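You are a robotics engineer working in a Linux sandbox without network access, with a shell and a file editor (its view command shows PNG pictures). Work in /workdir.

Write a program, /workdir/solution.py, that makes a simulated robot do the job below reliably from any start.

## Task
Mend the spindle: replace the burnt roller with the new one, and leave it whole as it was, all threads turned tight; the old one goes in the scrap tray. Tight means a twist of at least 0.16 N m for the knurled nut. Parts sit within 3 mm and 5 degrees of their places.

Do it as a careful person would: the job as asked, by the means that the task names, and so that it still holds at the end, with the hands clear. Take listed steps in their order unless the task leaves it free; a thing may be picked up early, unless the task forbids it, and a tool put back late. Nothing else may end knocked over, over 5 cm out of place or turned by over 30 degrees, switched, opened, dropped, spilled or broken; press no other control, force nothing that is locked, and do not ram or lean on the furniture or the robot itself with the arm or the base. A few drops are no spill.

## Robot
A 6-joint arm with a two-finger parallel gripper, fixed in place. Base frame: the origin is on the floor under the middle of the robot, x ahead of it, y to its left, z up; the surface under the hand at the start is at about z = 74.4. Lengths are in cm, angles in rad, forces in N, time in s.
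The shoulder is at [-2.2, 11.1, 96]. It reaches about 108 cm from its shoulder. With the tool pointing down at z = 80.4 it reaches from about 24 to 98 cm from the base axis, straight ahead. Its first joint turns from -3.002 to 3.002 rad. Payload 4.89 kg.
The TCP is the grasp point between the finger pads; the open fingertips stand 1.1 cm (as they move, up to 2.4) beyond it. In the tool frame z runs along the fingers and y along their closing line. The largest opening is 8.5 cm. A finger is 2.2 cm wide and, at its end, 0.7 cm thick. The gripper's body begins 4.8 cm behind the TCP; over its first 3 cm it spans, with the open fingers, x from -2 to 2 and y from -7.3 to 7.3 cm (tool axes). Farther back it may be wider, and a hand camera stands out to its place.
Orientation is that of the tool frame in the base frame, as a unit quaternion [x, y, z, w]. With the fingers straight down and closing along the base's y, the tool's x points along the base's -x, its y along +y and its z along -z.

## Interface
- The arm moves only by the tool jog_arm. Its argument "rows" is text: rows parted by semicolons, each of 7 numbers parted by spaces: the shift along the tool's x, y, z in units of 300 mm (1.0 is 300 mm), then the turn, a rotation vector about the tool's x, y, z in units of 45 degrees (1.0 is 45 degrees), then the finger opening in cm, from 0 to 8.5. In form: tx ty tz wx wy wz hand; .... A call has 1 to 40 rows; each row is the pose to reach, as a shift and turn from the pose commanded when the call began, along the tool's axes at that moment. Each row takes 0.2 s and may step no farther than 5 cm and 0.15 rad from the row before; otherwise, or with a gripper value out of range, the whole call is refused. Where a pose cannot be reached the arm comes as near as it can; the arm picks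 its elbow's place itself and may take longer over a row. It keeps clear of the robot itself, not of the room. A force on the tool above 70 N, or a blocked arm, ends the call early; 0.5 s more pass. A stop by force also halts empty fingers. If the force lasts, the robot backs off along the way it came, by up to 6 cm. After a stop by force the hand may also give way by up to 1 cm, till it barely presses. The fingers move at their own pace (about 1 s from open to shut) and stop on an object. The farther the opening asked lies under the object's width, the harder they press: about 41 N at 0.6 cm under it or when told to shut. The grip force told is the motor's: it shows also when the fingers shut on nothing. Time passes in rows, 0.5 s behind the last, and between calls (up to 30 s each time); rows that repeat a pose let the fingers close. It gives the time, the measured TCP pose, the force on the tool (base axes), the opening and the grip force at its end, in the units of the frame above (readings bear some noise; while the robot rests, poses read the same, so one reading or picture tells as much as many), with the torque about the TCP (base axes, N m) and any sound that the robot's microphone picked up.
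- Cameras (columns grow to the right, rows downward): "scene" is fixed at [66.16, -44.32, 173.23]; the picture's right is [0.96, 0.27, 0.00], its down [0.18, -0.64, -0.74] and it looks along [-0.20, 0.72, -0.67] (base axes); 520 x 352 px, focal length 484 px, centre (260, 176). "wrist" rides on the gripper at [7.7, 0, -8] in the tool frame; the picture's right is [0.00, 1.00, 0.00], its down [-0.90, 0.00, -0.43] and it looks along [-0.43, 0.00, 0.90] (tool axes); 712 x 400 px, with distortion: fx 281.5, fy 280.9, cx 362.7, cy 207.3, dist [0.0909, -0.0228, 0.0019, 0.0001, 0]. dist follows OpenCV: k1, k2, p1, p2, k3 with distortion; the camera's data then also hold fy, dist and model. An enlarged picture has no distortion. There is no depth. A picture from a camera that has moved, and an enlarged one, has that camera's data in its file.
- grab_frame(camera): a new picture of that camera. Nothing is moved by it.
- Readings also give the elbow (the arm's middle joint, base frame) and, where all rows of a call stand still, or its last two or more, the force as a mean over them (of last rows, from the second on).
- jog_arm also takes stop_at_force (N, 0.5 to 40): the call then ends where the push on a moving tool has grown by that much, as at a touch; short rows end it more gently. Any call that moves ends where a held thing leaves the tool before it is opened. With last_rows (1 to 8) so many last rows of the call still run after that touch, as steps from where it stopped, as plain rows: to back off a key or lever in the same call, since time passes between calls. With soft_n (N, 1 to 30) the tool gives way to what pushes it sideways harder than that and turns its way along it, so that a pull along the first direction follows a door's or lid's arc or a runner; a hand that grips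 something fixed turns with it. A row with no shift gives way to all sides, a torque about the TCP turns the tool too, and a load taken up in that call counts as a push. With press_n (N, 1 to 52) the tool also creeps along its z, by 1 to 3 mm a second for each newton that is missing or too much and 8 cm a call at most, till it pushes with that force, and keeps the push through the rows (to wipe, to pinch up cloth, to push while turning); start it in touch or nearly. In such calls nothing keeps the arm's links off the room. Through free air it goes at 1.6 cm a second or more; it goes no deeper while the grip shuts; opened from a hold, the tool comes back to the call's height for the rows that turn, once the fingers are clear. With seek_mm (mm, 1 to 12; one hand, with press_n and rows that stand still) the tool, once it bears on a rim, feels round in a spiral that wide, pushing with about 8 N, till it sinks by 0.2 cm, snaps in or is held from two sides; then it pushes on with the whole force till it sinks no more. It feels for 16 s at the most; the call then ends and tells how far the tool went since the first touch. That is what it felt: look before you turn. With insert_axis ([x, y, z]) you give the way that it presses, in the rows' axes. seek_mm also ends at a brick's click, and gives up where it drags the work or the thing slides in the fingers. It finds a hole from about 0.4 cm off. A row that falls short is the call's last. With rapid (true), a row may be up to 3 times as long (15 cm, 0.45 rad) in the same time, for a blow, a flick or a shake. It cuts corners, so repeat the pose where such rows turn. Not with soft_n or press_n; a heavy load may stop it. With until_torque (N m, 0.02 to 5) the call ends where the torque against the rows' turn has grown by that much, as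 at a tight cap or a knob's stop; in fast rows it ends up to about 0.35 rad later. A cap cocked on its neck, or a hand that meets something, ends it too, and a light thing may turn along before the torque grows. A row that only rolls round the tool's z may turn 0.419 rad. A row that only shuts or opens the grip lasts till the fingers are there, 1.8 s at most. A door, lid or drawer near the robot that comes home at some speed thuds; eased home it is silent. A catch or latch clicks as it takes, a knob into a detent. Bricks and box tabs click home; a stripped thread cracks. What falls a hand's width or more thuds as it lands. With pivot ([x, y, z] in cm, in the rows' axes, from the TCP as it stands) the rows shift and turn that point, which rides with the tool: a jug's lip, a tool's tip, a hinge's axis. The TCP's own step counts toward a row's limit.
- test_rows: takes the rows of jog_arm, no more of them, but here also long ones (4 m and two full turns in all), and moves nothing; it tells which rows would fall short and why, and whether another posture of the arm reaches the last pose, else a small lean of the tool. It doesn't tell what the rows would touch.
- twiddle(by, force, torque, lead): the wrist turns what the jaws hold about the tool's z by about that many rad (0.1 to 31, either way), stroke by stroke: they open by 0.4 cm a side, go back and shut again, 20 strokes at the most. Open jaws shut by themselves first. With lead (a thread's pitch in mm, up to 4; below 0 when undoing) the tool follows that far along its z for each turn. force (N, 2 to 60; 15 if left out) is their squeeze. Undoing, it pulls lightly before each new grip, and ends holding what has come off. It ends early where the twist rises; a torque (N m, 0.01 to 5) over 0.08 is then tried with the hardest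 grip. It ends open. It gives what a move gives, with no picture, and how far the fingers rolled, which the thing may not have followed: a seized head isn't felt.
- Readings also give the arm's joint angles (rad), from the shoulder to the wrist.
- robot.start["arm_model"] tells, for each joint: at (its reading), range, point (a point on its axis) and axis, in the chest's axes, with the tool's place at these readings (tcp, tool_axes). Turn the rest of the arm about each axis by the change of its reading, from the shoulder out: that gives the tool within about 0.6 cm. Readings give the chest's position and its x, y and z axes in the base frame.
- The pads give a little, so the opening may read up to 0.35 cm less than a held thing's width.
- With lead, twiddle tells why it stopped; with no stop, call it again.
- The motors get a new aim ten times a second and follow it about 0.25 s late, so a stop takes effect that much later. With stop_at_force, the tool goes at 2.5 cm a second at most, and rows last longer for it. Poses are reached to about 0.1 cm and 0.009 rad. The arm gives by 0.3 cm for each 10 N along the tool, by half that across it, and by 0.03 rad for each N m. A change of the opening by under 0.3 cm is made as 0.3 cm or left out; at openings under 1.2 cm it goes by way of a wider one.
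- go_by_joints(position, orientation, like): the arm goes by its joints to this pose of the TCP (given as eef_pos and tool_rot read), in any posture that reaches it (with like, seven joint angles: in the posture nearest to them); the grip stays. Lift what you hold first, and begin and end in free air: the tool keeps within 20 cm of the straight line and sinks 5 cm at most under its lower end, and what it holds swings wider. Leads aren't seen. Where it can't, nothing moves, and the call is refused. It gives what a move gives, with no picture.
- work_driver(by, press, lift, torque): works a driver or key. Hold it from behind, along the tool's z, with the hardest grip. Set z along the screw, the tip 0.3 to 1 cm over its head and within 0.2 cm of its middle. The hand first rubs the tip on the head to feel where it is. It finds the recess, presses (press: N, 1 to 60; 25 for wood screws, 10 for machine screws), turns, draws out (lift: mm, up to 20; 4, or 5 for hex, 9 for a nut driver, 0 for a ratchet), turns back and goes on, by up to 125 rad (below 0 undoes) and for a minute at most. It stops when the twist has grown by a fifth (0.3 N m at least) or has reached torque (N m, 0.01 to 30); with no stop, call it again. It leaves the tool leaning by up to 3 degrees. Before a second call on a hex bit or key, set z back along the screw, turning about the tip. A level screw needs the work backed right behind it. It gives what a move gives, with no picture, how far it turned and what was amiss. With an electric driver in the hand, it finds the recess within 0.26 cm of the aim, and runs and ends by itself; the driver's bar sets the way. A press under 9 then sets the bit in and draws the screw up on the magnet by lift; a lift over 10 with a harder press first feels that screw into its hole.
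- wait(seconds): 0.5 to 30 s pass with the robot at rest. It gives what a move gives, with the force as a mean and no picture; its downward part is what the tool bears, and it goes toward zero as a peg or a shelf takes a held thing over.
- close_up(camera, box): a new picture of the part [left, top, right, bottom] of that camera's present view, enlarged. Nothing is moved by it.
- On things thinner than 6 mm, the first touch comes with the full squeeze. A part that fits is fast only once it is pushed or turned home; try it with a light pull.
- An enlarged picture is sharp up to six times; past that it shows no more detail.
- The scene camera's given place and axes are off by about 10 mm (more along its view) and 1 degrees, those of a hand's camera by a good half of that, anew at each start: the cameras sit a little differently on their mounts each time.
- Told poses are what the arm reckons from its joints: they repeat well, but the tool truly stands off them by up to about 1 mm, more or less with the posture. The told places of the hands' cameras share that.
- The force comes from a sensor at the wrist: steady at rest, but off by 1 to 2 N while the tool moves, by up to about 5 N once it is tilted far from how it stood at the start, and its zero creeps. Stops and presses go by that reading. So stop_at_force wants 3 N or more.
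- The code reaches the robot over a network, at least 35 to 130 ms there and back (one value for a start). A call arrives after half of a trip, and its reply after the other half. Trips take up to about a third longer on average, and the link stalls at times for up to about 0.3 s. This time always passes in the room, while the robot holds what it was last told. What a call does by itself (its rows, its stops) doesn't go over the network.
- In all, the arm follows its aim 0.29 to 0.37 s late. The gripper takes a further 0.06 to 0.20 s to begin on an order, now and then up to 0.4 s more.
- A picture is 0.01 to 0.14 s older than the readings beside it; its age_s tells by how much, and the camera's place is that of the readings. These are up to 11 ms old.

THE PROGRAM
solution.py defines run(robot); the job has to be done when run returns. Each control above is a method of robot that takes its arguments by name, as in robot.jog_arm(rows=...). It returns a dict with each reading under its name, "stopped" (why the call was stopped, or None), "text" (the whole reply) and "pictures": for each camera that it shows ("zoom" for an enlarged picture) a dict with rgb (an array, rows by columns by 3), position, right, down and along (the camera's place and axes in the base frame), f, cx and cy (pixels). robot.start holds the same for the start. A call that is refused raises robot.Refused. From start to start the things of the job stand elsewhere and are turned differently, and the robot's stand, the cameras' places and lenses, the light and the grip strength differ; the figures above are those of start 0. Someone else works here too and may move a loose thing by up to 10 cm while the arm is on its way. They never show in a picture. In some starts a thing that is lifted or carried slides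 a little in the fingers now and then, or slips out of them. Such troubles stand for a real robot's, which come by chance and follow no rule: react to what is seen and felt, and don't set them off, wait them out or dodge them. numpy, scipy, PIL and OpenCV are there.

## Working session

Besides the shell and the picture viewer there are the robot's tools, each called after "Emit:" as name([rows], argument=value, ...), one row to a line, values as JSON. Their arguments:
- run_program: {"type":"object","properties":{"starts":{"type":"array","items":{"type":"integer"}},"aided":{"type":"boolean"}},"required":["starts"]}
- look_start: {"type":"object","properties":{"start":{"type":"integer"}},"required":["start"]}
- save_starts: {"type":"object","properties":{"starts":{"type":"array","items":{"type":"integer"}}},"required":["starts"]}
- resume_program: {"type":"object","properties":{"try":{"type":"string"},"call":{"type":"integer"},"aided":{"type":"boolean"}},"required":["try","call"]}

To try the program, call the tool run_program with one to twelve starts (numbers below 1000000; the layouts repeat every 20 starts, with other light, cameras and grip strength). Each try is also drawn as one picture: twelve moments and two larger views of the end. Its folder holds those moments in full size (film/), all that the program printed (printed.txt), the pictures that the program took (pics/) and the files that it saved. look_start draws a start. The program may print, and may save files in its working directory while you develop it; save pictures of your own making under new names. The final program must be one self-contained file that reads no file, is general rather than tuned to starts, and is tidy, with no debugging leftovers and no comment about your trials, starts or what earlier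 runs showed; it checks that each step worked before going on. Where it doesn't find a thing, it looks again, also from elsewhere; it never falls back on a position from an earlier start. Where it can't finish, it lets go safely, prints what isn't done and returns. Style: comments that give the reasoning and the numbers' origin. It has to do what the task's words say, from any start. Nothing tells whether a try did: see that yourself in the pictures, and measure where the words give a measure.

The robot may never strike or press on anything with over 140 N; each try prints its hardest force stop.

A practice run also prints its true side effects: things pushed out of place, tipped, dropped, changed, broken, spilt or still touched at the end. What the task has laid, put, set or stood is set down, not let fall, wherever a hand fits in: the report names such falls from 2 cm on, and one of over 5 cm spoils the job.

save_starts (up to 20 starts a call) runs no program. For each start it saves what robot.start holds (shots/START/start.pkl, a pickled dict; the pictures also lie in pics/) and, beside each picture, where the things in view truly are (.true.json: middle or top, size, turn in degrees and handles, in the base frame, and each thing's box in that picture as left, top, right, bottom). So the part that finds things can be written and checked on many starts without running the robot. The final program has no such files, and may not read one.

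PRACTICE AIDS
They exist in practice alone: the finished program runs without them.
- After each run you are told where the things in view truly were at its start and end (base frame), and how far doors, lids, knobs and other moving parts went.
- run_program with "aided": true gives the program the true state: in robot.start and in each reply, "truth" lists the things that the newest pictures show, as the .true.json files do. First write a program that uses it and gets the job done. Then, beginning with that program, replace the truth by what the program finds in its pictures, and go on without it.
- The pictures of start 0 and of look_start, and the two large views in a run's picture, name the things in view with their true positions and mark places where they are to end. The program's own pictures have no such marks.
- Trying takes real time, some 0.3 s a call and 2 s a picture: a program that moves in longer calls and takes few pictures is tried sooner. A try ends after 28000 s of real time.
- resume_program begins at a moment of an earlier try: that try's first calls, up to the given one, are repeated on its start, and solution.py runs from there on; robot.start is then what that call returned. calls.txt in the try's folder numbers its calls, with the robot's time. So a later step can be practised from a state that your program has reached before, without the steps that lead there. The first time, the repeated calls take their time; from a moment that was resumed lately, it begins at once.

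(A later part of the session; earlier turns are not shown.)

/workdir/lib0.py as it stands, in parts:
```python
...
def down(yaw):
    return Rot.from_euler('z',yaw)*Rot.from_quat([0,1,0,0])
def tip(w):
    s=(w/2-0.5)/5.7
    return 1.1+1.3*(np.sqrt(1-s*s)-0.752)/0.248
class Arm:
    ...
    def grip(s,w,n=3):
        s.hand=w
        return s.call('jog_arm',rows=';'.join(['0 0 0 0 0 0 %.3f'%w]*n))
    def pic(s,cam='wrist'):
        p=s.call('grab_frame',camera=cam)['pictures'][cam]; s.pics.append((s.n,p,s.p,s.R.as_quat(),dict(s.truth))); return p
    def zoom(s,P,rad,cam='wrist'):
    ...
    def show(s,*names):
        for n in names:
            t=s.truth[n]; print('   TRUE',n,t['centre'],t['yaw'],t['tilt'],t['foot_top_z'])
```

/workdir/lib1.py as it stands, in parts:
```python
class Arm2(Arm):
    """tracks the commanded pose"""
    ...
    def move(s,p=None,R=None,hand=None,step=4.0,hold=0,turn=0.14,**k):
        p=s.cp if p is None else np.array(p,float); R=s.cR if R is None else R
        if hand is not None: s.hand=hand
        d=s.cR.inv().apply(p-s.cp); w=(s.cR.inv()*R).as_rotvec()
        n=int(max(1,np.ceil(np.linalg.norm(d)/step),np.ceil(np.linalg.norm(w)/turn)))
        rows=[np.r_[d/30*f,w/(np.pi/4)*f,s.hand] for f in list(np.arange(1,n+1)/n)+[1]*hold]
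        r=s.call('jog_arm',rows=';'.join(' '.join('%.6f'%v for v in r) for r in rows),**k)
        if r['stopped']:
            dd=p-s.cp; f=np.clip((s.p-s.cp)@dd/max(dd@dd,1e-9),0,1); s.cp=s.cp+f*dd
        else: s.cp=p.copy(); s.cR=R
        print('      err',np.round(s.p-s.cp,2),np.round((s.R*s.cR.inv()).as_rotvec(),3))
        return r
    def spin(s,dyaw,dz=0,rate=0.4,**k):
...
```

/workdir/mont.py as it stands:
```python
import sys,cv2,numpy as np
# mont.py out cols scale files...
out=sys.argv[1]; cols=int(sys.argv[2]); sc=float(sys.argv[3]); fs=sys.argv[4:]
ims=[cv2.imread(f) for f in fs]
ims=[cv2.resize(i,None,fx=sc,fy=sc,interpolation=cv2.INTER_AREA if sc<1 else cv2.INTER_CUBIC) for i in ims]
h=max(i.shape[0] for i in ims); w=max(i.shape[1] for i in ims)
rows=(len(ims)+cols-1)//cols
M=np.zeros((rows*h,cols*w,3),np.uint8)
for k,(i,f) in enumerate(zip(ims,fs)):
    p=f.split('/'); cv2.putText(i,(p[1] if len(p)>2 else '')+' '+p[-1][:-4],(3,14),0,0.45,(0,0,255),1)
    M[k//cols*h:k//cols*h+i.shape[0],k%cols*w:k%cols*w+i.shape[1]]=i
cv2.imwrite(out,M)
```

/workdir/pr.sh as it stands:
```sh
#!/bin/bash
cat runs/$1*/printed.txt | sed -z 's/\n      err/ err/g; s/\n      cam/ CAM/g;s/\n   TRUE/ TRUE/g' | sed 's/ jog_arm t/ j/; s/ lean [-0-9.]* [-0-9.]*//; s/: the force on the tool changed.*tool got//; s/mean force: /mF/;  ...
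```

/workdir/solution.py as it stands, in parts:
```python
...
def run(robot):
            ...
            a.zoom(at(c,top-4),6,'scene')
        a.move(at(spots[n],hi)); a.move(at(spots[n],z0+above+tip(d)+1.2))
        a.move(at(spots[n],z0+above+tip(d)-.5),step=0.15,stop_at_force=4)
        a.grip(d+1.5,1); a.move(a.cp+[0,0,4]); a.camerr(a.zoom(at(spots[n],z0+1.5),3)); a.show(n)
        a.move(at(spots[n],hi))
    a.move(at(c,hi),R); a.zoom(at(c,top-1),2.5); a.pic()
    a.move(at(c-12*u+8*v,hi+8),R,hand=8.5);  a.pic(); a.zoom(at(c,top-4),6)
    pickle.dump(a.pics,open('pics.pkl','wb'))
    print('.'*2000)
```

View /workdir/v/a.png

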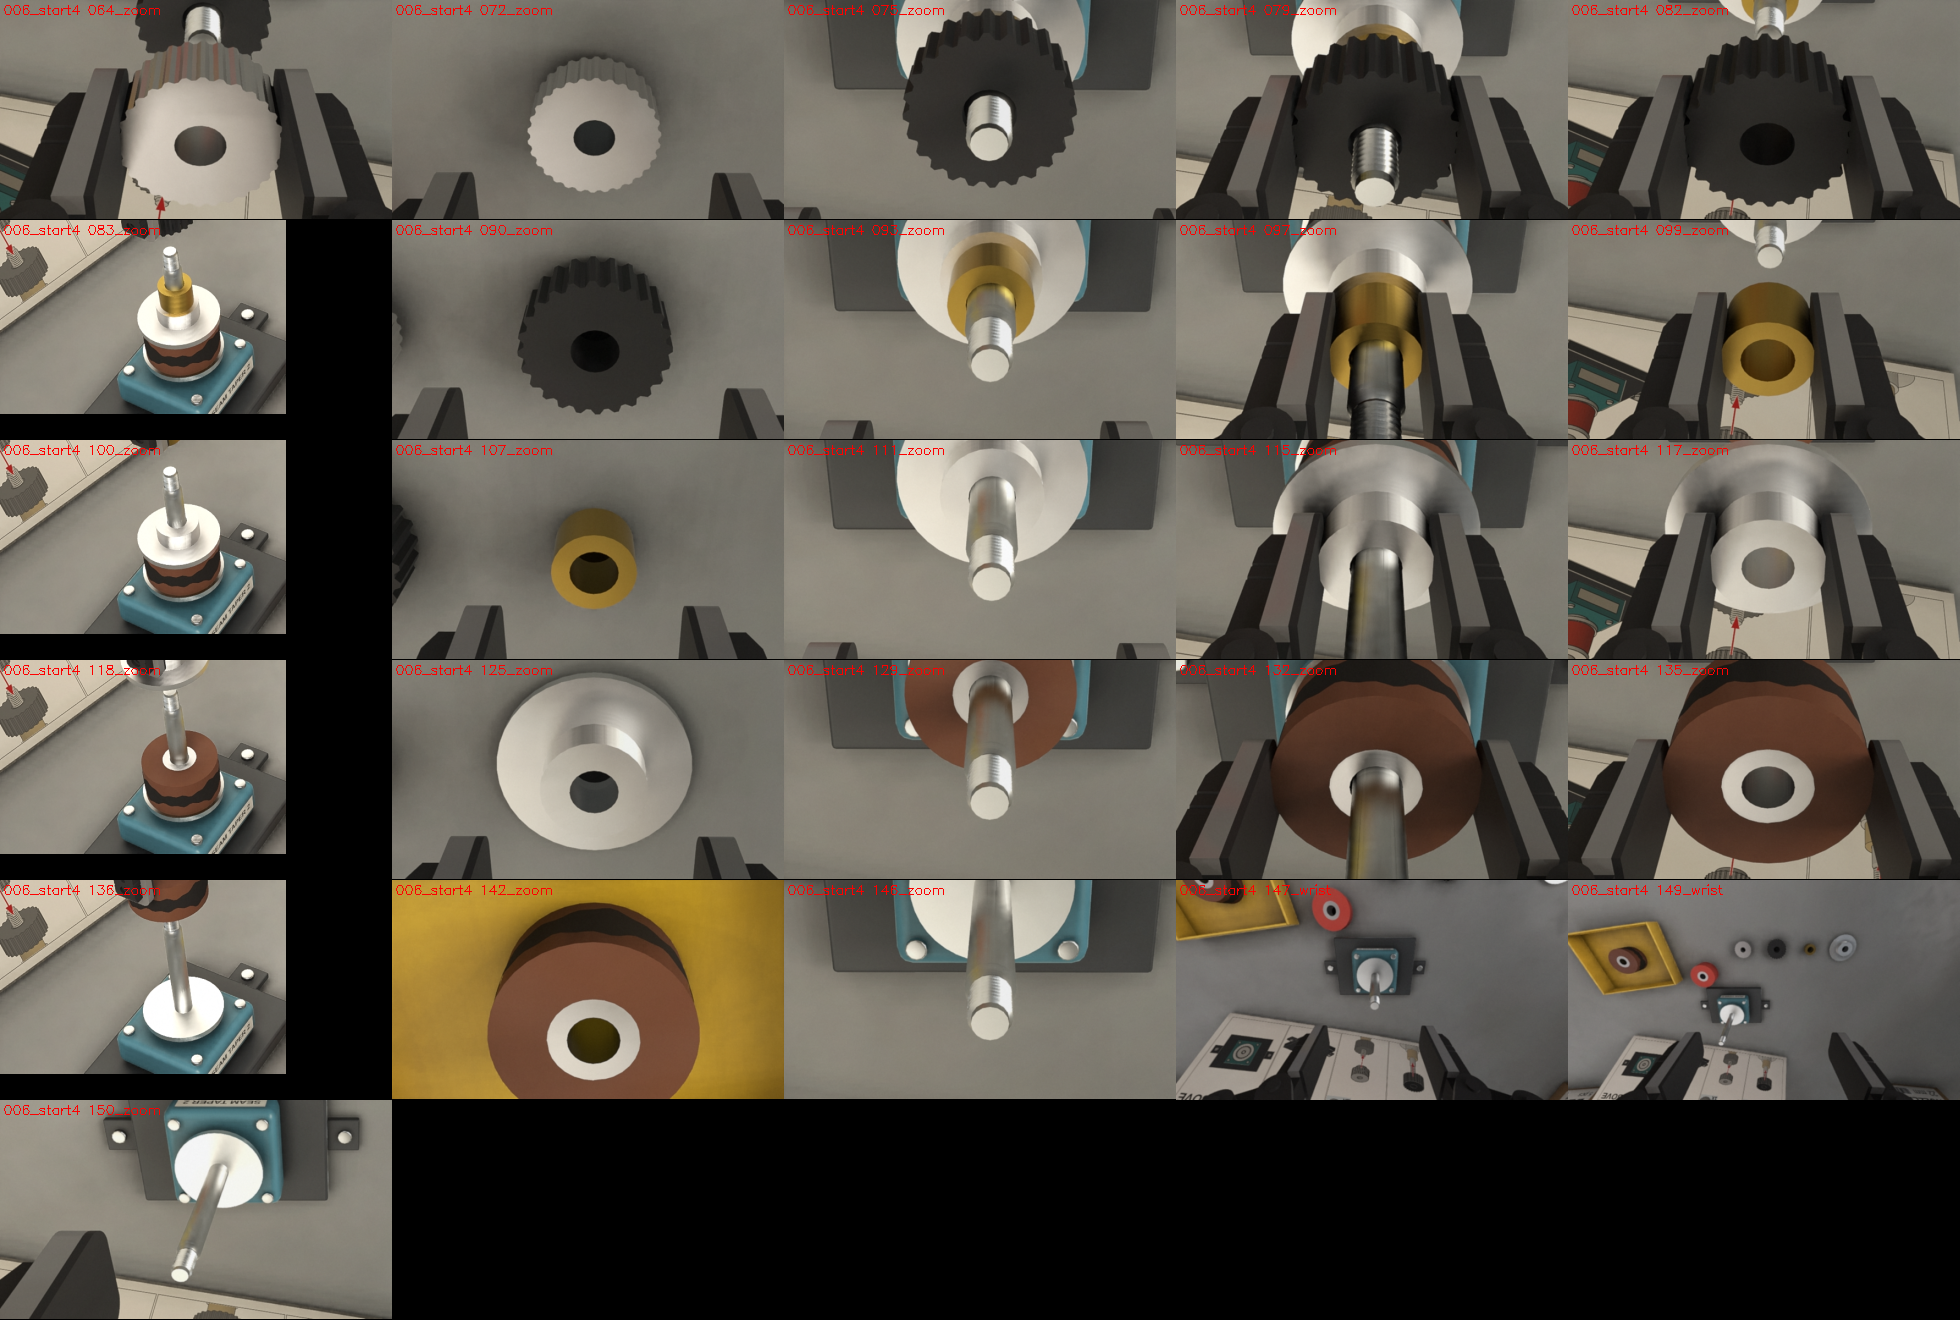

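```bash
cd /workdir; sed -i "s|f=np.clip((s.p-s.cp)@dd/max(dd@dd,1e-9),0,1)|f=(s.p-s.cp)@dd/max(dd@dd,1e-9)|" lib1.py; cat > e4.py <<'EOF'
def run(robot):
    a=Arm2(robot); a.pic(); a.pic('scene')
    c=np.array([59.7,48.03,0]); z0=74.68; top=89.2; hi=top+5
    yaw=np.radians(46); R=down(yaw)
    u=np.array([np.cos(yaw),np.sin(yaw),0]); v=np.array([-u[1],u[0],0])
    at=lambda P,z:np.array([P[0],P[1],z])
    seat={'new roller':79.6,'guide flange':82.4,'brass spacer':84.0,'toothed pulley':85.6,'knurled nut':88.3}
    for n,d,above in [('new roller',5.0,2.2),('guide flange',2.8,0.6),('brass spacer',2.2,0.25),('toothed pulley',3.8,0.25),('knurled nut',3.3,0.5)]:
        P=a.truth[n]['centre']; Rg=R if n!='new roller' else down(yaw-0.6)
        a.move(at(P,hi),Rg,hand=d+1.5)
        a.move(at(P,z0+above+tip(d)))
        a.grip(d-0.8,2); a.move(at(P,hi+2)); a.move(at(c,hi+2),R)
        for off in [0.35*v,0.25*v,0.15*v,0.25*u,0.15*u,-0.15*u,0*u]:
            print('OFF',n,off@u,off@v)
            a.move(at(c+off,88.8+above+tip(d)))
            a.move(at(c+off,max(seat[n],85)+above+tip(d)-0.5),step=0.3,stop_at_force=6); a.show(n)
        a.move(at(c,seat[n]+above+tip(d)-0.5),step=0.4,stop_at_force=6); a.show(n)
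        if n=='knurled nut': break
        a.grip(d+1.5,1); a.move(at(c,hi));a.pic('scene'); a.show(n)
    q1=a.last['joint angles'][0]
    a.move(a.cp-[0,0,0.1])
    a.spin(q1+2.8-yaw); a.show(n)
    for i in range(14):
        a.grip(2.5,1)
        r=a.spin(-5.6,-5.6/6.283*0.125,until_torque=0.12); a.show('knurled nut')
        if r['stopped']: break
        a.grip(4.3,1); a.spin(5.6)
    a.grip(4.3,1); a.spin(a.last['joint angles'][-1]+2.8); a.grip(2.5,1)
    for i in range(25):
        a.spin(-0.03); a.show(n)
    print('.'*2000)
EOF
cat lib0.py lib1.py e4.py > solution.py; sed -i "s/print('.'\*2000)/print(' '*2000)/" solution.py
```

```text
(no output)
```

Emit:
resume_program(try="006_start4", call=121, aided=true)

```text
start 4: the program ran to its end; ended at 489 s after 174 calls; force stops 0; side effects: taper nut is still touched; picture: runs/007_start4/film.png
truly, at the start (base frame, cm): new roller middle [58.1, 37.9, 76.0], turned -73.0 degrees; guide flange middle [59.7, 48.0, 83.2], turned -44.0 degrees; brass spacer middle [59.7, 48.0, 84.8], turned -44.0 degrees; toothed pulley middle [59.7, 48.0, 86.4], turned -44.0 degrees; knurled nut middle [59.7, 48.0, 88.3], turned -138.0 degrees; burnt roller middle [59.7, 48.0, 81.0], turned -44.0 degrees; scrap tray top [66.3, 25.7, 75.0], turned -35.0 degrees
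truly, at the end (base frame, cm): new roller middle [59.7, 48.0, 81.0], turned -38.0 degrees; guide flange middle [59.7, 48.1, 83.2], turned -44.0 degrees; toothed pulley middle [59.7, 48.1, 84.8], turned -43.0 degrees; knurled nut middle [59.7, 48.0, 88.2], turned -149.0 degrees; burnt roller middle [66.3, 25.6, 76.4], turned -44.0 degrees; scrap tray top [66.3, 25.7, 75.0], turned -35.0 degrees; leaflet middle [81.9, 58.3, 87.9], turned -56.0 degrees; scrap tray middle [66.3, 25.7, 76.3], turned -35.0 degrees
 75.5] 163.0 0 [74.6, 76.4]
173 jog_arm t 488.3 [59.65, 48.07, 90.18] yaw 2.626 lean -0.004 0.001 F [-1.1, -0.7, -0.2] T [0.08, -0.16, 0.28] w 3.32 25.8 
      err [-0.05  0.04 -0.01] [0.001 0.004 0.016]
   TRUE knurled nut [47.9, 40.0, 75.5] 163.0 0 [74.6, 76.4]
174 jog_arm t 489.2 [59.65, 48.07, 90.18] yaw 2.595 lean -0.003 0.003 F [-0.9, -0.6, 0.1] T [0.06, -0.12, 0.26] w 3.32 25.1 
      err [-0.05  0.04 -0.01] [0.003 0.003 0.015]
   TRUE knurled nut [47.9, 40.0, 75.5] 163.0 0 [74.6, 76.4]
```

```bash
cd /workdir; ./pr.sh 007 | grep -E "TRUE|stop|OFF|ound" | sed 's/ err.*\] TRUE [a-z]* [a-z]*/ TRUE/; s/ j [0-9.]*//; s/ yaw [-0-9.]*//' | awk '/^OFF/{printf "%s %.2f %.2f: ",$3,$4,$5; next}{print}' | cut -c1-220
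```

```text
roller -0.00 0.35: 9 [59.48 48.31 92.87] F [-0.9 0.0 0.0] T [0.05 -0.18 0.02] w 4.96 25.6 stopped in row 3 TRUE [59.4 48.3 90.0] -39.0 0 [88.6 91.4]
roller -0.00 0.25: 11 [59.6 48.29 92.89] F [-1.2 0.2 0.3] T [0.0 -0.2 0.01] w 4.96 25.6 stopped in row 4 TRUE [59.6 48.2 90.0] -39.0 0 [88.5 91.4]
roller -0.00 0.15: 13 [59.7 48.14 90.25] F [0.0 -0.2 -1.2] T [-0.02 -0.21 0.0] w 4.96 25.9 stopped in row 12 TRUE [59.7 48.1 87.3] -39.0 0 [85.9 88.7]
roller 0.25 -0.00: 15 [59.88 48.28 92.76] F [-1.8 0.0 -0.6] T [0.0 -0.26 0.0] w 4.96 25.5 stopped in row 4 TRUE [59.8 48.2 89.8] -39.0 2 [88.3 91.3]
roller 0.15 -0.00: 17 [59.81 48.16 89.62] F [-1.6 -0.7 -0.6] T [0.03 -0.2 0.02] w 4.96 25.8 stopped in row 14 TRUE [59.7 48.1 86.7] -39.0 3 [85.2 88.2]
roller -0.15 0.00: 19 [59.68 48.04 89.78] F [-0.4 0.4 0.4] T [0.03 -0.13 0.02] w 4.96 25.8 stopped in row 14 TRUE [59.7 48.0 86.8] -38.0 3 [85.3 88.4]
roller 0.00 0.00: 21 [59.72 48.09 88.8] F [-1.5 -0.2 0.2] T [0.02 -0.21 0.02] w 4.96 25.3 TRUE [59.7 48.0 85.9] -38.0 1 [84.4 87.3]
22 [59.73 48.08 83.97] F [-0.7 -0.1 -0.1] T [0.06 -0.17 0.01] w 4.96 25.2 stopped in row 14 TRUE [59.7 48.0 81.0] -38.0 0 [79.6 82.4]
24 [59.71 48.07 94.17] F [-1.5 -0.1 0.1] T [0.01 -0.22 0.0] w 6.56 0.0 TRUE [59.7 48.0 81.0] -38.0 0 [79.6 82.4]
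flange -0.00 0.35: 32 [59.52 48.35 91.55] F [-0.9 -0.3 0.0] T [0.06 -0.16 0.02] w 2.8 26.0 stopped in row 4 TRUE [59.6 48.4 89.4] -44.0 0 [88.5 90.2]
flange -0.00 0.25: 34 [59.62 48.16 90.12] F [-0.5 -0.5 0.3] T [-0.04 -0.12 0.02] w 2.8 25.7 stopped in row 8 TRUE [59.7 48.2 87.9] -44.0 1 [87.1 88.8]
flange -0.00 0.15: 36 [59.65 48.07 90.0] F [-1.3 -0.3 -0.9] T [0.02 -0.21 -0.01] w 2.8 25.7 stopped in row 9 TRUE [59.7 48.1 87.8] -44.0 1 [86.9 88.6]
flange 0.25 -0.00: 38 [59.88 48.23 91.54] F [-1.1 0.4 0.2] T [-0.06 -0.19 0.0] w 2.8 25.8 stopped in row 3 TRUE [59.9 48.2 89.3] -44.0 1 [88.5 90.2]
flange 0.15 -0.00: 40 [59.84 48.12 91.42] F [-1.3 0.0 -0.6] T [0.0 -0.19 -0.02] w 2.8 25.8 stopped in row 4 TRUE [59.9 48.1 89.2] -44.0 2 [88.3 90.1]
flange -0.15 0.00: 42 [59.66 48.0 87.49] F [0.1 3.3 0.7] T [0.07 -0.18 0.02] w 2.8 26.7 TRUE [59.7 48.0 85.3] -44.0 2 [84.4 86.2]
flange 0.00 0.00: 44 [59.7 48.05 87.46] F [-1.0 -0.2 -0.5] T [0.02 -0.13 0.01] w 2.8 26.0 TRUE [59.7 48.1 85.3] -44.0 1 [84.4 86.1]
45 [59.69 48.06 85.42] F [-0.4 -0.5 0.8] T [-0.03 -0.11 0.01] w 2.8 25.9 stopped in row 7 TRUE [59.7 48.1 83.2] -44.0 0 [82.4 84.0]
47 [59.72 48.04 94.24] F [-1.5 -1.0 -0.6] T [0.14 -0.21 -0.02] w 4.28 0.0 TRUE [59.7 48.1 83.2] -44.0 0 [82.4 84.0]
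spacer -0.00 0.35: 55 [59.51 48.3 90.85] F [-0.4 0.0 -0.1] T [-0.05 -0.18 0.02] w 1.4 0.5 stopped in row 5 TRUE [33.9 50.6 75.5] 176.0 175 [74.6 76.5]
spacer -0.00 0.25: 57 [59.67 48.22 89.25] F [0.3 -0.8 -0.3] T [0.0 -0.1 0.01] w 1.4 0.8 stopped in row 10 TRUE [33.9 50.6 75.5] 176.0 175 [74.6 76.5]
spacer -0.00 0.15: 59 [59.66 48.17 87.21] F [-0.4 0.4 0.6] T [-0.08 -0.09 0.02] w 1.4 1.0 TRUE [33.9 50.6 75.5] 176.0 175 [74.6 76.5]
spacer 0.25 -0.00: 61 [59.9 48.23 87.15] F [-1.0 -0.3 0.0] T [0.05 -0.15 0.02] w 1.4 0.0 TRUE [33.9 50.6 75.5] 176.0 175 [74.6 76.5]
spacer 0.15 -0.00: 63 [59.84 48.19 87.24] F [-1.5 -0.1 0.5] T [0.02 -0.23 0.02] w 1.4 0.1 TRUE [33.9 50.6 75.5] 176.0 175 [74.6 76.5]
spacer -0.15 0.00: 65 [59.66 48.01 87.16] F [-1.5 -0.3 0.3] T [0.05 -0.22 0.03] w 1.4 0.1 TRUE [33.9 50.6 75.5] 176.0 175 [74.6 76.5]
spacer 0.00 0.00: 67 [59.74 48.08 87.16] F [-1.1 -0.4 0.7] T [0.06 -0.16 0.03] w 1.4 0.0 TRUE [33.9 50.6 75.5] 176.0 175 [74.6 76.5]
68 [59.76 48.08 86.42] F [-2.5 -1.2 4.9] T [0.02 -0.12 0.02] w 1.4 0.0 TRUE [33.9 50.6 75.5] 176.0 175 [74.6 76.5]
70 [59.73 48.07 94.25] F [-1.2 -0.1 0.1] T [0.01 -0.18 -0.01] w 3.68 0.0 TRUE [33.9 50.6 75.5] 176.0 175 [74.6 76.5]
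pulley -0.00 0.35: 78 [59.46 48.32 91.2] F [-1.1 -0.4 0.3] T [0.09 -0.18 0.02] w 3.84 25.4 stopped in row 4 TRUE [42.8 44.9 75.4] -44.0 0 [74.7 76.2]
pulley -0.00 0.25: 80 [59.65 48.24 89.79] F [0.0 -0.3 0.2] T [-0.01 -0.09 0.02] w 3.84 25.8 stopped in row 8 TRUE [42.8 44.9 75.4] -44.0 0 [74.7 76.2]
pulley -0.00 0.15: 82 [59.65 48.21 89.78] F [-1.0 0.1 0.5] T [0.0 -0.17 0.02] w 3.84 26.0 stopped in row 8 TRUE [42.8 44.9 75.4] -44.0 0 [74.7 76.2]
pulley 0.25 -0.00: 84 [59.85 48.23 91.1] F [-1.9 -0.4 0.8] T [-0.05 -0.2 -0.01] w 3.84 25.9 stopped in row 4 TRUE [42.8 44.9 75.4] -44.0 0 [74.7 76.2]
pulley 0.15 -0.00: 86 [59.84 48.19 89.76] F [-1.0 -0.4 0.2] T [0.06 -0.16 0.02] w 3.84 26.1 stopped in row 8 TRUE [42.8 44.9 75.4] -44.0 0 [74.7 76.2]
pulley -0.15 0.00: 88 [59.69 48.02 89.58] F [-0.7 1.0 -0.7] T [-0.05 -0.17 0.0] w 3.84 25.3 stopped in row 9 TRUE [42.8 44.9 75.4] -44.0 0 [74.7 76.2]
pulley 0.00 0.00: 90 [59.7 48.05 87.55] F [-0.7 -0.2 0.2] T [0.02 -0.11 0.02] w 3.84 25.9 TRUE [42.8 44.9 75.4] -44.0 0 [74.7 76.2]
91 [59.71 48.05 87.56] F [-0.6 -0.1 0.1] T [0.01 -0.09 0.02] w 3.84 25.9 mF[-0.6 -0.07 0.11] TRUE [42.8 44.9 75.4] -44.0 0 [74.7 76.2]
93 [59.72 48.06 94.2] F [-0.4 -0.5 -0.3] T [0.06 -0.07 -0.01] w 5.32 0.1 TRUE [42.8 44.9 75.4] -44.0 0 [74.7 76.2]
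nut -0.00 0.35: 101 [59.48 48.32 91.44] F [-0.9 0.0 0.2] T [0.03 -0.12 0.02] w 3.32 25.4 stopped in row 3 TRUE [47.9 40.0 75.5] 163.0 0 [74.6 76.4]
nut -0.00 0.25: 103 [59.54 48.24 91.4] F [-1.2 0.3 0.4] T [-0.01 -0.19 0.02] w 3.32 26.2 stopped in row 4 TRUE [47.9 40.0 75.5] 163.0 0 [74.6 76.4]
nut -0.00 0.15: 105 [59.66 48.21 91.43] F [-0.8 0.3 0.2] T [0.0 -0.14 0.0] w 3.32 26.0 stopped in row 4 TRUE [47.9 40.0 75.5] 163.0 0 [74.6 76.4]
nut 0.25 -0.00: 107 [59.87 48.24 91.45] F [-1.1 0.4 0.5] T [-0.04 -0.19 0.01] w 3.32 25.1 stopped in row 3 TRUE [47.9 40.0 75.5] 163.0 0 [74.6 76.4]
nut 0.15 -0.00: 109 [59.85 48.18 91.39] F [-1.5 0.2 0.2] T [0.01 -0.27 0.01] w 3.32 26.0 stopped in row 4 TRUE [47.9 40.0 75.5] 163.0 0 [74.6 76.4]
nut -0.15 0.00: 111 [59.67 47.94 91.4] F [-0.6 1.0 -0.3] T [-0.04 -0.22 0.0] w 3.32 25.9 stopped in row 4 TRUE [47.9 40.0 75.5] 163.0 0 [74.6 76.4]
nut 0.00 0.00: 113 [59.7 48.03 91.13] F [-1.1 -0.3 0.2] T [0.05 -0.14 0.02] w 3.32 25.9 stopped in row 4 TRUE [47.9 40.0 75.5] 163.0 0 [74.6 76.4]
114 [59.7 48.03 91.14] F [-0.6 0.0 0.0] T [0.03 -0.12 0.02] w 3.32 25.7 stopped in row 2 TRUE [47.9 40.0 75.5] 163.0 0 [74.6 76.4]
116 [59.71 48.05 91.05] F [-0.6 0.5 -0.4] T [0.01 -0.15 -0.29] w 3.32 26.5 TRUE [47.9 40.0 75.5] 163.0 0 [74.6 76.4]
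118 [59.71 48.08 90.9] F [-0.8 -0.5 0.1] T [0.02 -0.16 0.05] w 3.32 26.2 TRUE [47.9 40.0 75.5] 163.0 0 [74.6 76.4]
122 [59.73 48.06 90.79] F [-1.4 0.0 -0.1] T [0.09 -0.22 0.05] w 3.24 25.4 TRUE [47.9 40.0 75.5] 163.0 0 [74.6 76.4]
126 [59.71 48.04 90.66] F [-0.7 -0.3 0.6] T [0.03 -0.09 0.06] w 3.28 25.1 TRUE [47.9 40.0 75.5] 163.0 0 [74.6 76.4]
130 [59.72 48.05 90.57] F [-1.3 -0.4 -0.2] T [0.04 -0.22 0.04] w 3.32 29.3 TRUE [47.9 40.0 75.5] 163.0 0 [74.6 76.4]
134 [59.7 48.04 90.47] F [-1.5 -0.1 -0.3] T [-0.01 -0.19 0.05] w 3.24 25.1 TRUE [47.9 40.0 75.5] 163.0 0 [74.6 76.4]
138 [59.72 48.04 90.36] F [-0.8 -0.7 0.2] T [0.05 -0.11 0.03] w 3.24 25.4 TRUE [47.9 40.0 75.5] 163.0 0 [74.6 76.4]
142 [59.7 48.06 90.25] F [-1.3 -0.2 0.4] T [0.04 -0.19 0.06] w 3.32 28.6 TRUE [47.9 40.0 75.5] 163.0 0 [74.6 76.4]
146 [59.69 48.05 90.2] F [-1.7 -0.1 -0.7] T [-0.01 -0.14 -0.08] w 3.2 24.2 stopped in row 10: the torque grew by the amount asked; the commanded pose is now the measured one TRUE [47.9 40.0 75.5] 163.0 0 [74.6 76.4]
150 [59.69 48.04 90.2] F [-1.0 -1.1 -0.5] T [0.06 -0.18 0.1] w 3.2 22.9 TRUE [47.9 40.0 75.5] 163.0 0 [74.6 76.4]
151 [59.69 48.04 90.2] F [-0.4 -0.4 -0.7] T [0.01 -0.06 0.11] w 3.2 22.7 TRUE [47.9 40.0 75.5] 163.0 0 [74.6 76.4]
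152 [59.69 48.04 90.2] F [-0.3 -0.2 -0.6] T [0.0 -0.06 0.14] w 3.2 22.6 TRUE [47.9 40.0 75.5] 163.0 0 [74.6 76.4]
153 [59.69 48.04 90.2] F [-0.9 -0.6 -0.4] T [0.06 -0.14 0.15] w 3.2 22.9 TRUE [47.9 40.0 75.5] 163.0 0 [74.6 76.4]
154 [59.69 48.04 90.2] F [-0.9 -0.3 -0.4] T [0.01 -0.14 0.18] w 3.2 22.3 TRUE [47.9 40.0 75.5] 163.0 0 [74.6 76.4]
155 [59.69 48.04 90.2] F [-1.4 -0.5 0.1] T [0.03 -0.22 0.19] w 3.2 22.9 TRUE [47.9 40.0 75.5] 163.0 0 [74.6 76.4]
156 [59.69 48.04 90.2] F [-0.9 -0.6 -0.7] T [0.06 -0.15 0.21] w 3.2 23.2 TRUE [47.9 40.0 75.5] 163.0 0 [74.6 76.4]
157 [59.69 48.04 90.2] F [-0.8 0.5 -0.7] T [-0.09 -0.16 0.25] w 3.2 23.5 TRUE [47.9 40.0 75.5] 163.0 0 [74.6 76.4]
158 [59.69 48.04 90.19] F [-0.5 -0.4 -0.2] T [0.02 -0.1 0.25] w 3.2 22.3 TRUE [47.9 40.0 75.5] 163.0 0 [74.6 76.4]
159 [59.69 48.04 90.19] F [-1.3 -0.9 -0.4] T [0.1 -0.19 0.26] w 3.2 22.8 TRUE [47.9 40.0 75.5] 163.0 0 [74.6 76.4]
160 [59.69 48.04 90.19] F [-0.7 -0.8 -0.1] T [0.08 -0.12 0.29] w 3.2 22.9 TRUE [47.9 40.0 75.5] 163.0 0 [74.6 76.4]
161 [59.69 48.04 90.19] F [-1.1 -0.8 0.0] T [0.07 -0.18 0.31] w 3.2 22.8 TRUE [47.9 40.0 75.5] 163.0 0 [74.6 76.4]
162 [59.69 48.04 90.19] F [-0.7 -0.6 -0.4] T [0.05 -0.1 0.3] w 3.2 22.8 TRUE [47.9 40.0 75.5] 163.0 0 [74.6 76.4]
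163 [59.69 48.04 90.19] F [-0.6 -0.6 -0.7] T [0.08 -0.1 0.3] w 3.2 22.7 TRUE [47.9 40.0 75.5] 163.0 0 [74.6 76.4]
164 [59.69 48.04 90.19] F [-1.0 -0.8 -0.5] T [0.07 -0.16 0.34] w 3.2 22.8 TRUE [47.9 40.0 75.5] 163.0 0 [74.6 76.4]
165 [59.68 48.05 90.19] F [-1.5 -0.4 -0.1] T [0.02 -0.14 0.48] w 3.2 23.3 TRUE [47.9 40.0 75.5] 163.0 0 [74.6 76.4]
166 [59.68 48.04 90.19] F [0.1 -0.8 0.0] T [0.07 -0.06 0.44] w 3.24 23.5 TRUE [47.9 40.0 75.5] 163.0 0 [74.6 76.4]
167 [59.68 48.05 90.19] F [-0.5 -0.9 -0.5] T [0.07 -0.08 0.47] w 3.24 24.4 TRUE [47.9 40.0 75.5] 163.0 0 [74.6 76.4]
168 [59.67 48.05 90.19] F [-0.6 -0.9 -1.2] T [0.1 -0.09 0.4] w 3.28 24.8 TRUE [47.9 40.0 75.5] 163.0 0 [74.6 76.4]
169 [59.67 48.06 90.19] F [-0.9 -1.2 -0.7] T [0.14 -0.14 0.39] w 3.28 24.9 TRUE [47.9 40.0 75.5] 163.0 0 [74.6 76.4]
170 [59.66 48.06 90.18] F [-0.8 -0.6 0.4] T [0.06 -0.12 0.36] w 3.28 25.9 TRUE [47.9 40.0 75.5] 163.0 0 [74.6 76.4]
171 [59.66 48.06 90.18] F [-1.0 -0.6 0.0] T [0.07 -0.14 0.35] w 3.32 25.2 TRUE [47.9 40.0 75.5] 163.0 0 [74.6 76.4]
172 [59.66 48.07 90.18] F [-1.0 -1.2 -0.4] T [0.15 -0.14 0.31] w 3.32 25.1 TRUE [47.9 40.0 75.5] 163.0 0 [74.6 76.4]
173 [59.65 48.07 90.18] F [-1.1 -0.7 -0.2] T [0.08 -0.16 0.28] w 3.32 25.8 TRUE [47.9 40.0 75.5] 163.0 0 [74.6 76.4]
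174 [59.65 48.07 90.18] F [-0.9 -0.6 0.1] T [0.06 -0.12 0.26] w 3.32 25.1 TRUE [47.9 40.0 75.5] 163.0 0 [74.6 76.4]
```

```bash
cd /workdir; ./pr.sh 007 | grep -E "^(4[7-9]|5[0-4]|11[5-7]|14[6-9]) " | cut -c1-330; python3 -c "
import cv2; i=cv2.imread('runs/007_start4/film.png'); print(i.shape)"
```

```text
47 j 273.8 [59.72 48.04 94.24] yaw 0.801 F [-1.5 -1.0 -0.6] T [0.14 -0.21 -0.02] w 4.28 0.0 err [0.02 0.01 0.04] [-0.007 0.001 -0.002] TRUE guide flange [59.7 48.1 83.2] -44.0 0 [82.4 84.0]
49 j 275.8 [37.82 49.74 94.27] yaw 0.801 F [-1.2 -0.2 -0.3] T [0.02 -0.16 0.0] w 3.68 0.0 err [ 0.02 -0.06 0.07] [-0.006 -0.001 -0.002]
50 j 277.5 [37.8 49.74 77.28] yaw 0.801 F [-1.1 0.0 0.7] T [0.0 -0.15 0.01] w 3.68 0.1 err [ 0. -0.06 -0.02] [-0.007 0.006 -0.002]
51 j 279.1 [37.81 49.77 77.37] yaw 0.801 F [-0.9 0.4 0.4] T [-0.05 -0.13 0.0] w 1.4 0.0 mF[-0.93 0.23 0.25]
52 j 280.9 [37.82 49.84 96.27] yaw 0.801 F [-0.8 0.0 -0.4] T [-0.01 -0.11 -0.02] w 1.4 0.0 err [0.02 0.04 0.07] [-0.007 0.001 -0.002]
53 j 282.9 [59.84 48.07 96.22] yaw 0.801 F [-1.5 0.1 -0.4] T [-0.05 -0.22 0.0] w 1.4 0.1 err [0.14 0.04 0.02] [-0.007 0.006 -0.002]
54 j 284.0 [59.44 48.29 91.43] yaw 0.801 F [-0.9 0.3 -0.2] T [-0.04 -0.14 0.01] w 1.4 0.1 err [-0.01 0.02 0.01] [-0.008 0.003 -0.002]
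115 j 379.7 [59.7 48.03 91.13] yaw 0.801 F [-1.1 -0.2 2.5] T [0.01 -0.12 0.02] w 3.32 25.1 err [0. 0. 0.09] [-0.002 -0.001 -0.002]
116 j 381.8 [59.71 48.05 91.05] yaw -2.941 F [-0.6 0.5 -0.4] T [0.01 -0.15 -0.29] w 3.32 26.5 err [0.01 0.02 0.01] [-0.002 0.002 -0.001] TRUE knurled nut [47.9 40.0 75.5] 163.0 0 [74.6 76.4]
117 j 382.7 [59.71 48.05 91.05] yaw -2.941 F [-0.4 0.0 -0.4] T [0.07 -0.16 -0.26] w 3.32 25.7 mF[-0.35 -0.14 -0.15]
146 j 460.4 [59.69 48.05 90.2] yaw -0.342 F [-1.7 -0.1 -0.7] T [-0.01 -0.14 -0.08] w 3.2 24.2 stopped in row 10: the torque grew by the amount asked; the commanded pose is now the measured one err [-0.01 0.02 0.01] [-0.001 0.004 0.001] TRUE knurled nut [47.9 40.0 75.5] 163.0 0 [74.6 76.4]
147 j 461.7 [59.69 48.05 90.2] yaw -0.330 F [-0.8 -0.3 -0.5] T [0.03 -0.12 0.01] w 4.36 0.1 mF[-1.08 -0.37 -0.54]
148 j 464.4 [59.68 48.07 90.19] yaw -2.941 F [-1.2 0.1 0.0] T [-0.03 -0.18 0.02] w 4.36 0.0 err [-0.02 0.04 0. ] [0.002 0.004 0.012]
149 j 465.9 [59.69 48.04 90.2] yaw -2.943 F [-0.7 -1.7 -0.3] T [-0.05 -0.19 0.01] w 3.2 22.6 mF[-1.07 -0.94 -0.15]
(1000, 1280, 3)
```

View /workdir/runs/007_start4/film.png

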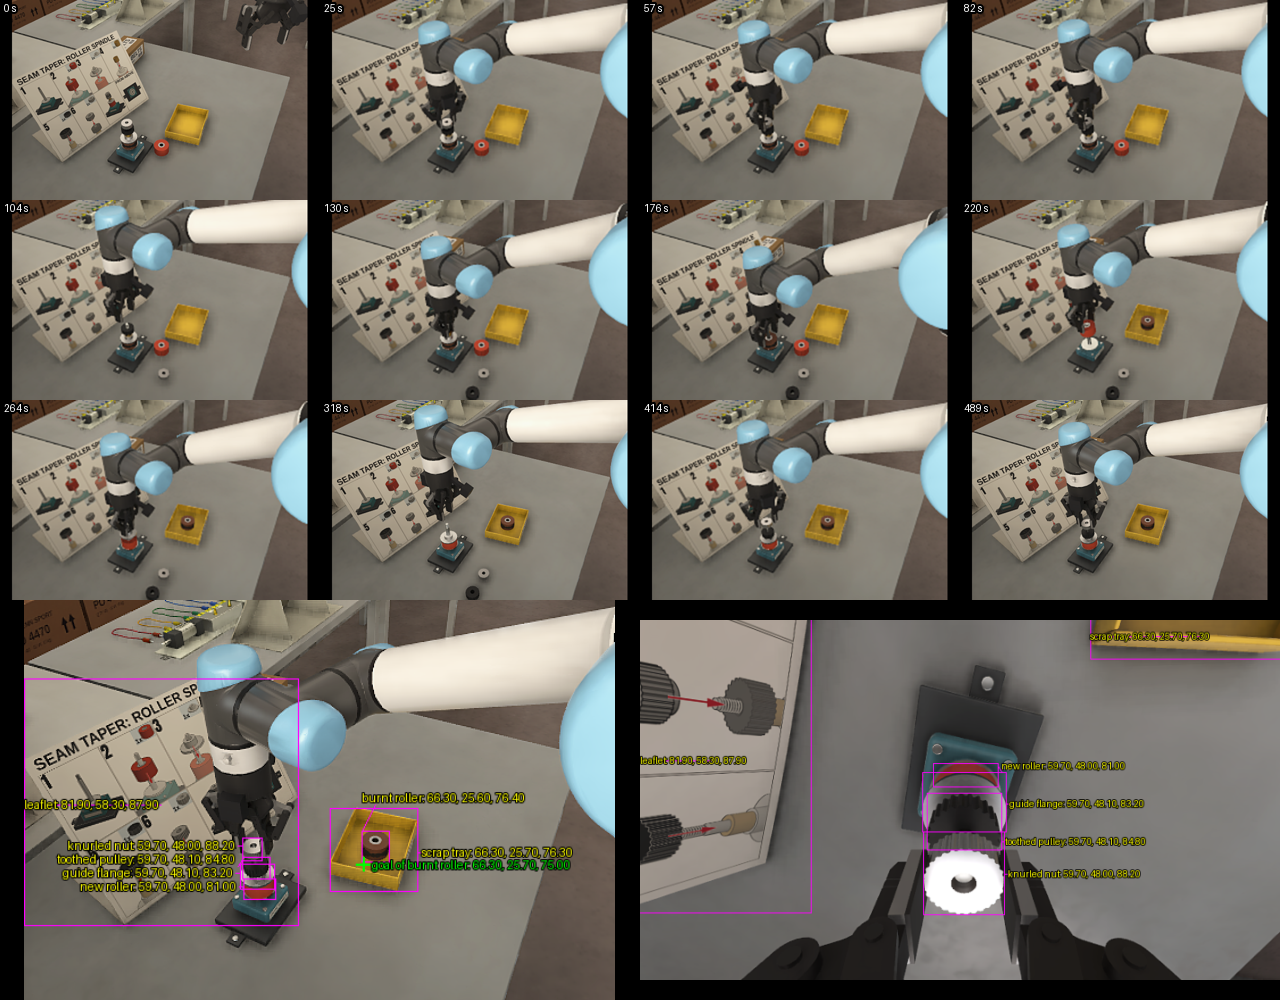

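```bash
cd /workdir; grep -n -E " 27[3-9]\.[0-9] s" runs/007_start4/calls.txt; cat > e5.py <<'EOF'
def run(robot):
    a=Arm2(robot); 
    def sh():
        a.truth={}; a.pic(); print([(k,t['centre'],t['tilt']) for k,t in a.truth.items() if 'spacer' in k])
    sh()
    a.hand=3.7
    a.move([37.8,49.8,77.3]); sh()
    a.grip(1.4,2); sh()
    a.move([37.8,49.8,85]); sh()
EOF
cat lib0.py lib1.py e5.py > solution.py
```

```text
168:168 273.8 s jog_arm
169:169 273.9 s grab_frame
170:170 275.8 s jog_arm
171:171 277.5 s jog_arm
172:172 279.1 s jog_arm
```

Emit:
resume_program(try="007_start4", call=170, aided=true)

```text
start 4: the program ran to its end; ended at 282 s after 7 calls; force stops 0; side effects: none; picture: runs/008_start4/film.png
truly, at the start (base frame, cm): new roller middle [58.1, 37.9, 76.0], turned -73.0 degrees; guide flange middle [59.7, 48.0, 83.2], turned -44.0 degrees; brass spacer middle [59.7, 48.0, 84.8], turned -44.0 degrees; toothed pulley middle [59.7, 48.0, 86.4], turned -44.0 degrees; knurled nut middle [59.7, 48.0, 88.3], turned -138.0 degrees; burnt roller middle [59.7, 48.0, 81.0], turned -44.0 degrees; scrap tray top [66.3, 25.7, 75.0], turned -35.0 degrees
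truly, at the end (base frame, cm): new roller middle [59.7, 48.0, 81.0], turned -38.0 degrees; brass spacer middle [32.1, 51.7, 75.4], turned 163.0 degrees; toothed pulley middle [42.8, 44.9, 75.4], turned -44.0 degrees; knurled nut middle [47.9, 40.0, 75.5], turned 163.0 degrees; leaflet middle [81.9, 58.3, 87.9], turned -56.0 degrees
[('brass spacer', [37.8, 49.8, 75.4], 0)]
2 jog_arm t 278.6 [37.73, 49.92, 77.33] yaw 0.801 lean -0.003 -0.008 F [-1.0, -0.1, -0.3] T [0.01, -0.15, 0.0] w 3.68 0.0 
      err [-0.07  0.12  0.03] [ 0.     0.004 -0.   ]
[('brass spacer', [32.1, 51.7, 75.4], 180)]
4 jog_arm t 280.2 [37.73, 49.92, 77.33] yaw 0.801 lean -0.003 -0.008 F [-0.9, -0.1, -0.3] T [0.0, -0.13, 0.0] w 1.4 0.1 mean force: [-0.95, -0.06, -0.22]
[('brass spacer', [32.1, 51.7, 75.4], 180)]
6 jog_arm t 282.4 [37.84, 49.89, 84.97] yaw 0.801 lean -0.003 -0.008 F [-0.8, -0.1, 0.0] T [0.01, -0.13, -0.02] w 1.4 0.0 
      err [ 0.04  0.09 -0.03] [ 0.     0.004 -0.   ]
[('brass spacer', [32.1, 51.7, 75.4], 180)]
```

```bash
cd /workdir; ls runs/008_start4/pics/*.png; python3 mont.py v/a.png 2 0.9 $(ls runs/008_start4/pics/*wrist.png | tail -n 4)
```

```text
runs/008_start4/pics/207_wrist.png
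runs/008_start4/pics/209_wrist.png
runs/008_start4/pics/211_wrist.png
runs/008_start4/pics/213_wrist.png
```

View /workdir/v/a.png

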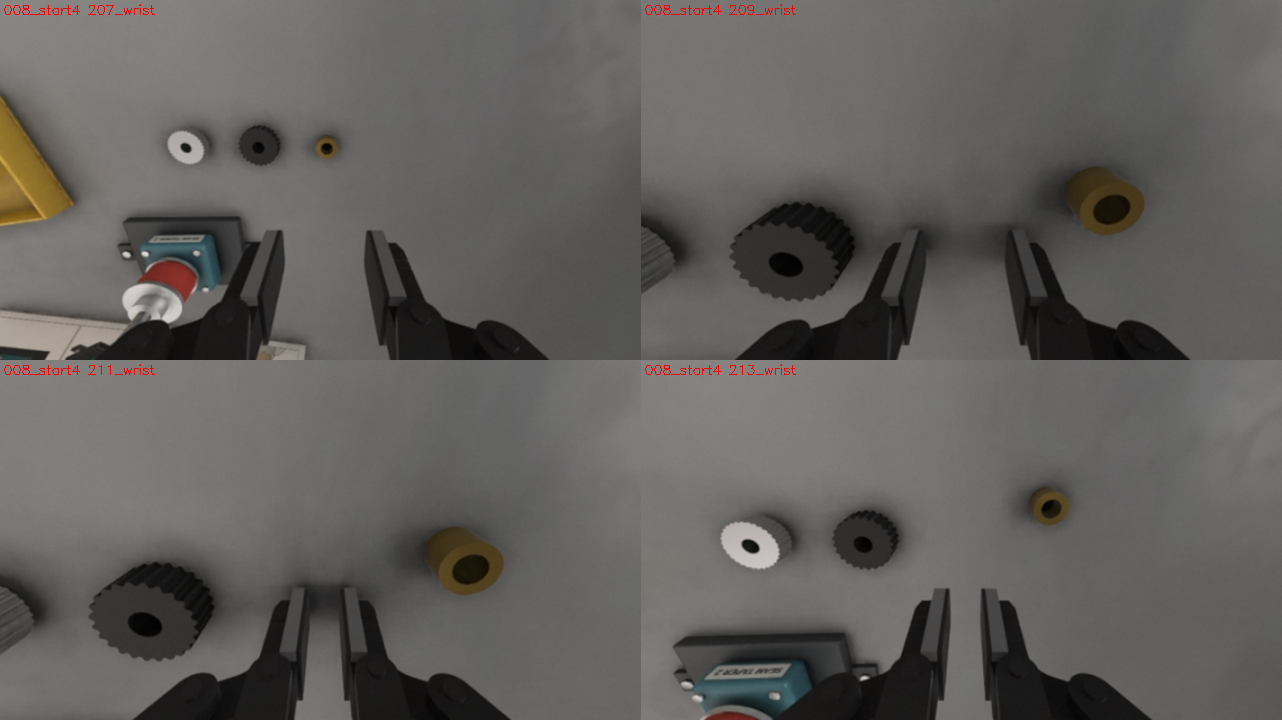

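```bash
cd /workdir; cat > e6.py <<'EOF'
class Arm3(Arm2):
    def shot(s,tag,P=None,rad=3,cam='wrist'):
        p=s.pic(cam) if P is None else s.zoom(P,rad,cam)
        s.data.append(dict(tag=tag,pic=p,cp=s.cp.copy(),cq=s.cR.as_quat(),p=s.p,q=s.R.as_quat(),truth=dict(s.truth),w=s.w))
def run(robot):
    a=Arm3(robot); a.data=[]
    try: go(a)
    finally:
        pickle.dump(a.data,open('data.pkl','wb')); print(' '*2000)
def go(a):
    nut=a.truth['knurled nut']; c=np.array(nut['centre']); z0=a.truth['new roller']['foot_top_z'][0]
    yaw=np.radians(a.truth['burnt roller']['yaw']+90)
    u=np.array([np.cos(yaw),np.sin(yaw),0]); v=np.array([-u[1],u[0],0])
    R=down(yaw); top=nut['foot_top_z'][1]
    s=(a.truth['toothed pulley']['foot_top_z'][1]-z0)/12.6
    at=lambda P,z:np.array([P[0],P[1],z])
    a.move(at(c-14*u,z0+33),R); a.shot('survey'); a.shot('scene',cam='scene')
    a.move(at(c-3*u,top+14),R); a.shot('high'); a.shot('cal',at(c,top),5)
    for i in range(3):
        a.move(at(c,top+4),R,hold=1); a.shot('rep',at(c,top),2.5)
        a.move(at(c+(i-1)*6*v-(i==1)*3*u,top+6),R,hold=1); a.shot('cal',at(c,top),2.5)
    a.move(at(c,top+4),R,hand=5)
    q1=a.last['joint angles'][0]
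    a.spin(2.1); a.shot('cal',at(c,top),2.5)
    a.spin(-4.2); a.shot('cal',at(c,top),2.5)
    a.spin(q1-2.8-yaw+2.1)
    a.move(at(c,top-1.3+tip(3.3*s))); a.shot('cal',at(c,top),2.5)
    for i in range(14):
        a.grip(2.3,1)
        a.spin(5.6,5.6/6.283*0.125*s)
        z=a.cp[2]
        a.move(a.cp+[0,0,0.25],hold=2)
        if a.F[2]>-2: break
        a.move(at(c,z))
        a.grip(4.3,1); a.spin(-5.6)
    print('STROKES',i+1,s,nut['foot_top_z'][0]-z0-12.6*s,z-z0)
    a.move(a.cp+[0,0,2],step=0.5,stop_at_force=6)
    a.spin(yaw-(q1+2.8)); a.shot('held knurled nut',a.p-[0,0,1],2.5)
    names=['knurled nut','toothed pulley','brass spacer','guide flange']
    spots={n:c-20*u+v*(-4+8*i) for i,n in enumerate(names)}
    hi=top+5
    foot={'toothed pulley':11.0,'brass spacer':9.4,'guide flange':7.8,'burnt roller':5.0,'new roller':5.0,'knurled nut':13.7}
    def rel(n,tag):
        a.truth.pop(n,None); a.shot(tag+' '+n,a.p-[0,0,1],2.8)
        if n in a.truth: print('REL',tag,n,np.round(a.cR.inv().apply(a.truth[n]['centre']-a.cp),2),a.truth[n]['tilt'],a.w)
        else: print('REL',tag,n,'gone',a.w)
    L=[('knurled nut',3.3,0.5),('toothed pulley',3.8,0.25),('brass spacer',2.2,0.25),('guide flange',2.8,0.6),('burnt roller',5.0,2.25)]
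    for n,d,above in L:
        d*=s; above*=s
        if n!='knurled nut':
            a.move(at(c,hi),R,hand=d+1.5)
            a.move(at(c,z0+s*foot[n]+above+tip(d)),step=1,stop_at_force=8)
            a.grip(d-0.8,2); 
            a.move(at(c,hi),step=1,stop_at_force=15); rel(n,'held')
        if n=='burnt roller': spots[n]=np.array(a.truth['scrap tray']['centre'])
        a.move(at(spots[n],hi)); a.move(at(spots[n],z0+above+tip(d)+1.4)); rel(n,'low')
        a.move(at(spots[n],z0+above+tip(d)-.5),step=0.15,stop_at_force=4)
        a.grip(d+1.5,1); a.move(a.cp+[0,0,4]); a.shot('table '+n,at(spots[n],z0+1.5),3.5)
        a.move(at(spots[n],hi))
    a.move(at(c-20*u+8*v,hi+8),R,hand=8.5);  a.shot('parked')
    for n,d,above in [('new roller',5.0,2.25)]+L[3::-1]:
        d*=s; above*=s
        if n=='new roller' and (a.truth[n]['centre']-c)@u>0: continue
        for k in range(3):
            P=np.array(a.truth[n]['centre'])
            a.move(at(P,hi),R,hand=d+1.5); a.shot('over '+n)
            a.move(at(P,z0+above+tip(d)+3)); a.shot('near '+n)
            if np.linalg.norm(P-a.truth[n]['centre'])<0.3: break
            print('MOVED',n,P,a.truth[n])
        a.move(at(P,z0+above+tip(d)))
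        a.grip(d-0.8,2); rel(n,'gripped'); a.move(at(P,hi+2)); a.move(at(c,hi+2),R); rel(n,'held')
        a.move(at(P,hi+2)); a.move(at(P,z0+above+tip(d)+1.4)); rel(n,'low')
        a.move(at(P,z0+above+tip(d)-.5),step=0.15,stop_at_force=4)
        a.grip(d+1.5,1); a.move(at(P,hi))
EOF
cat lib0.py lib1.py e6.py > solution.py
```

```text
(no output)
```

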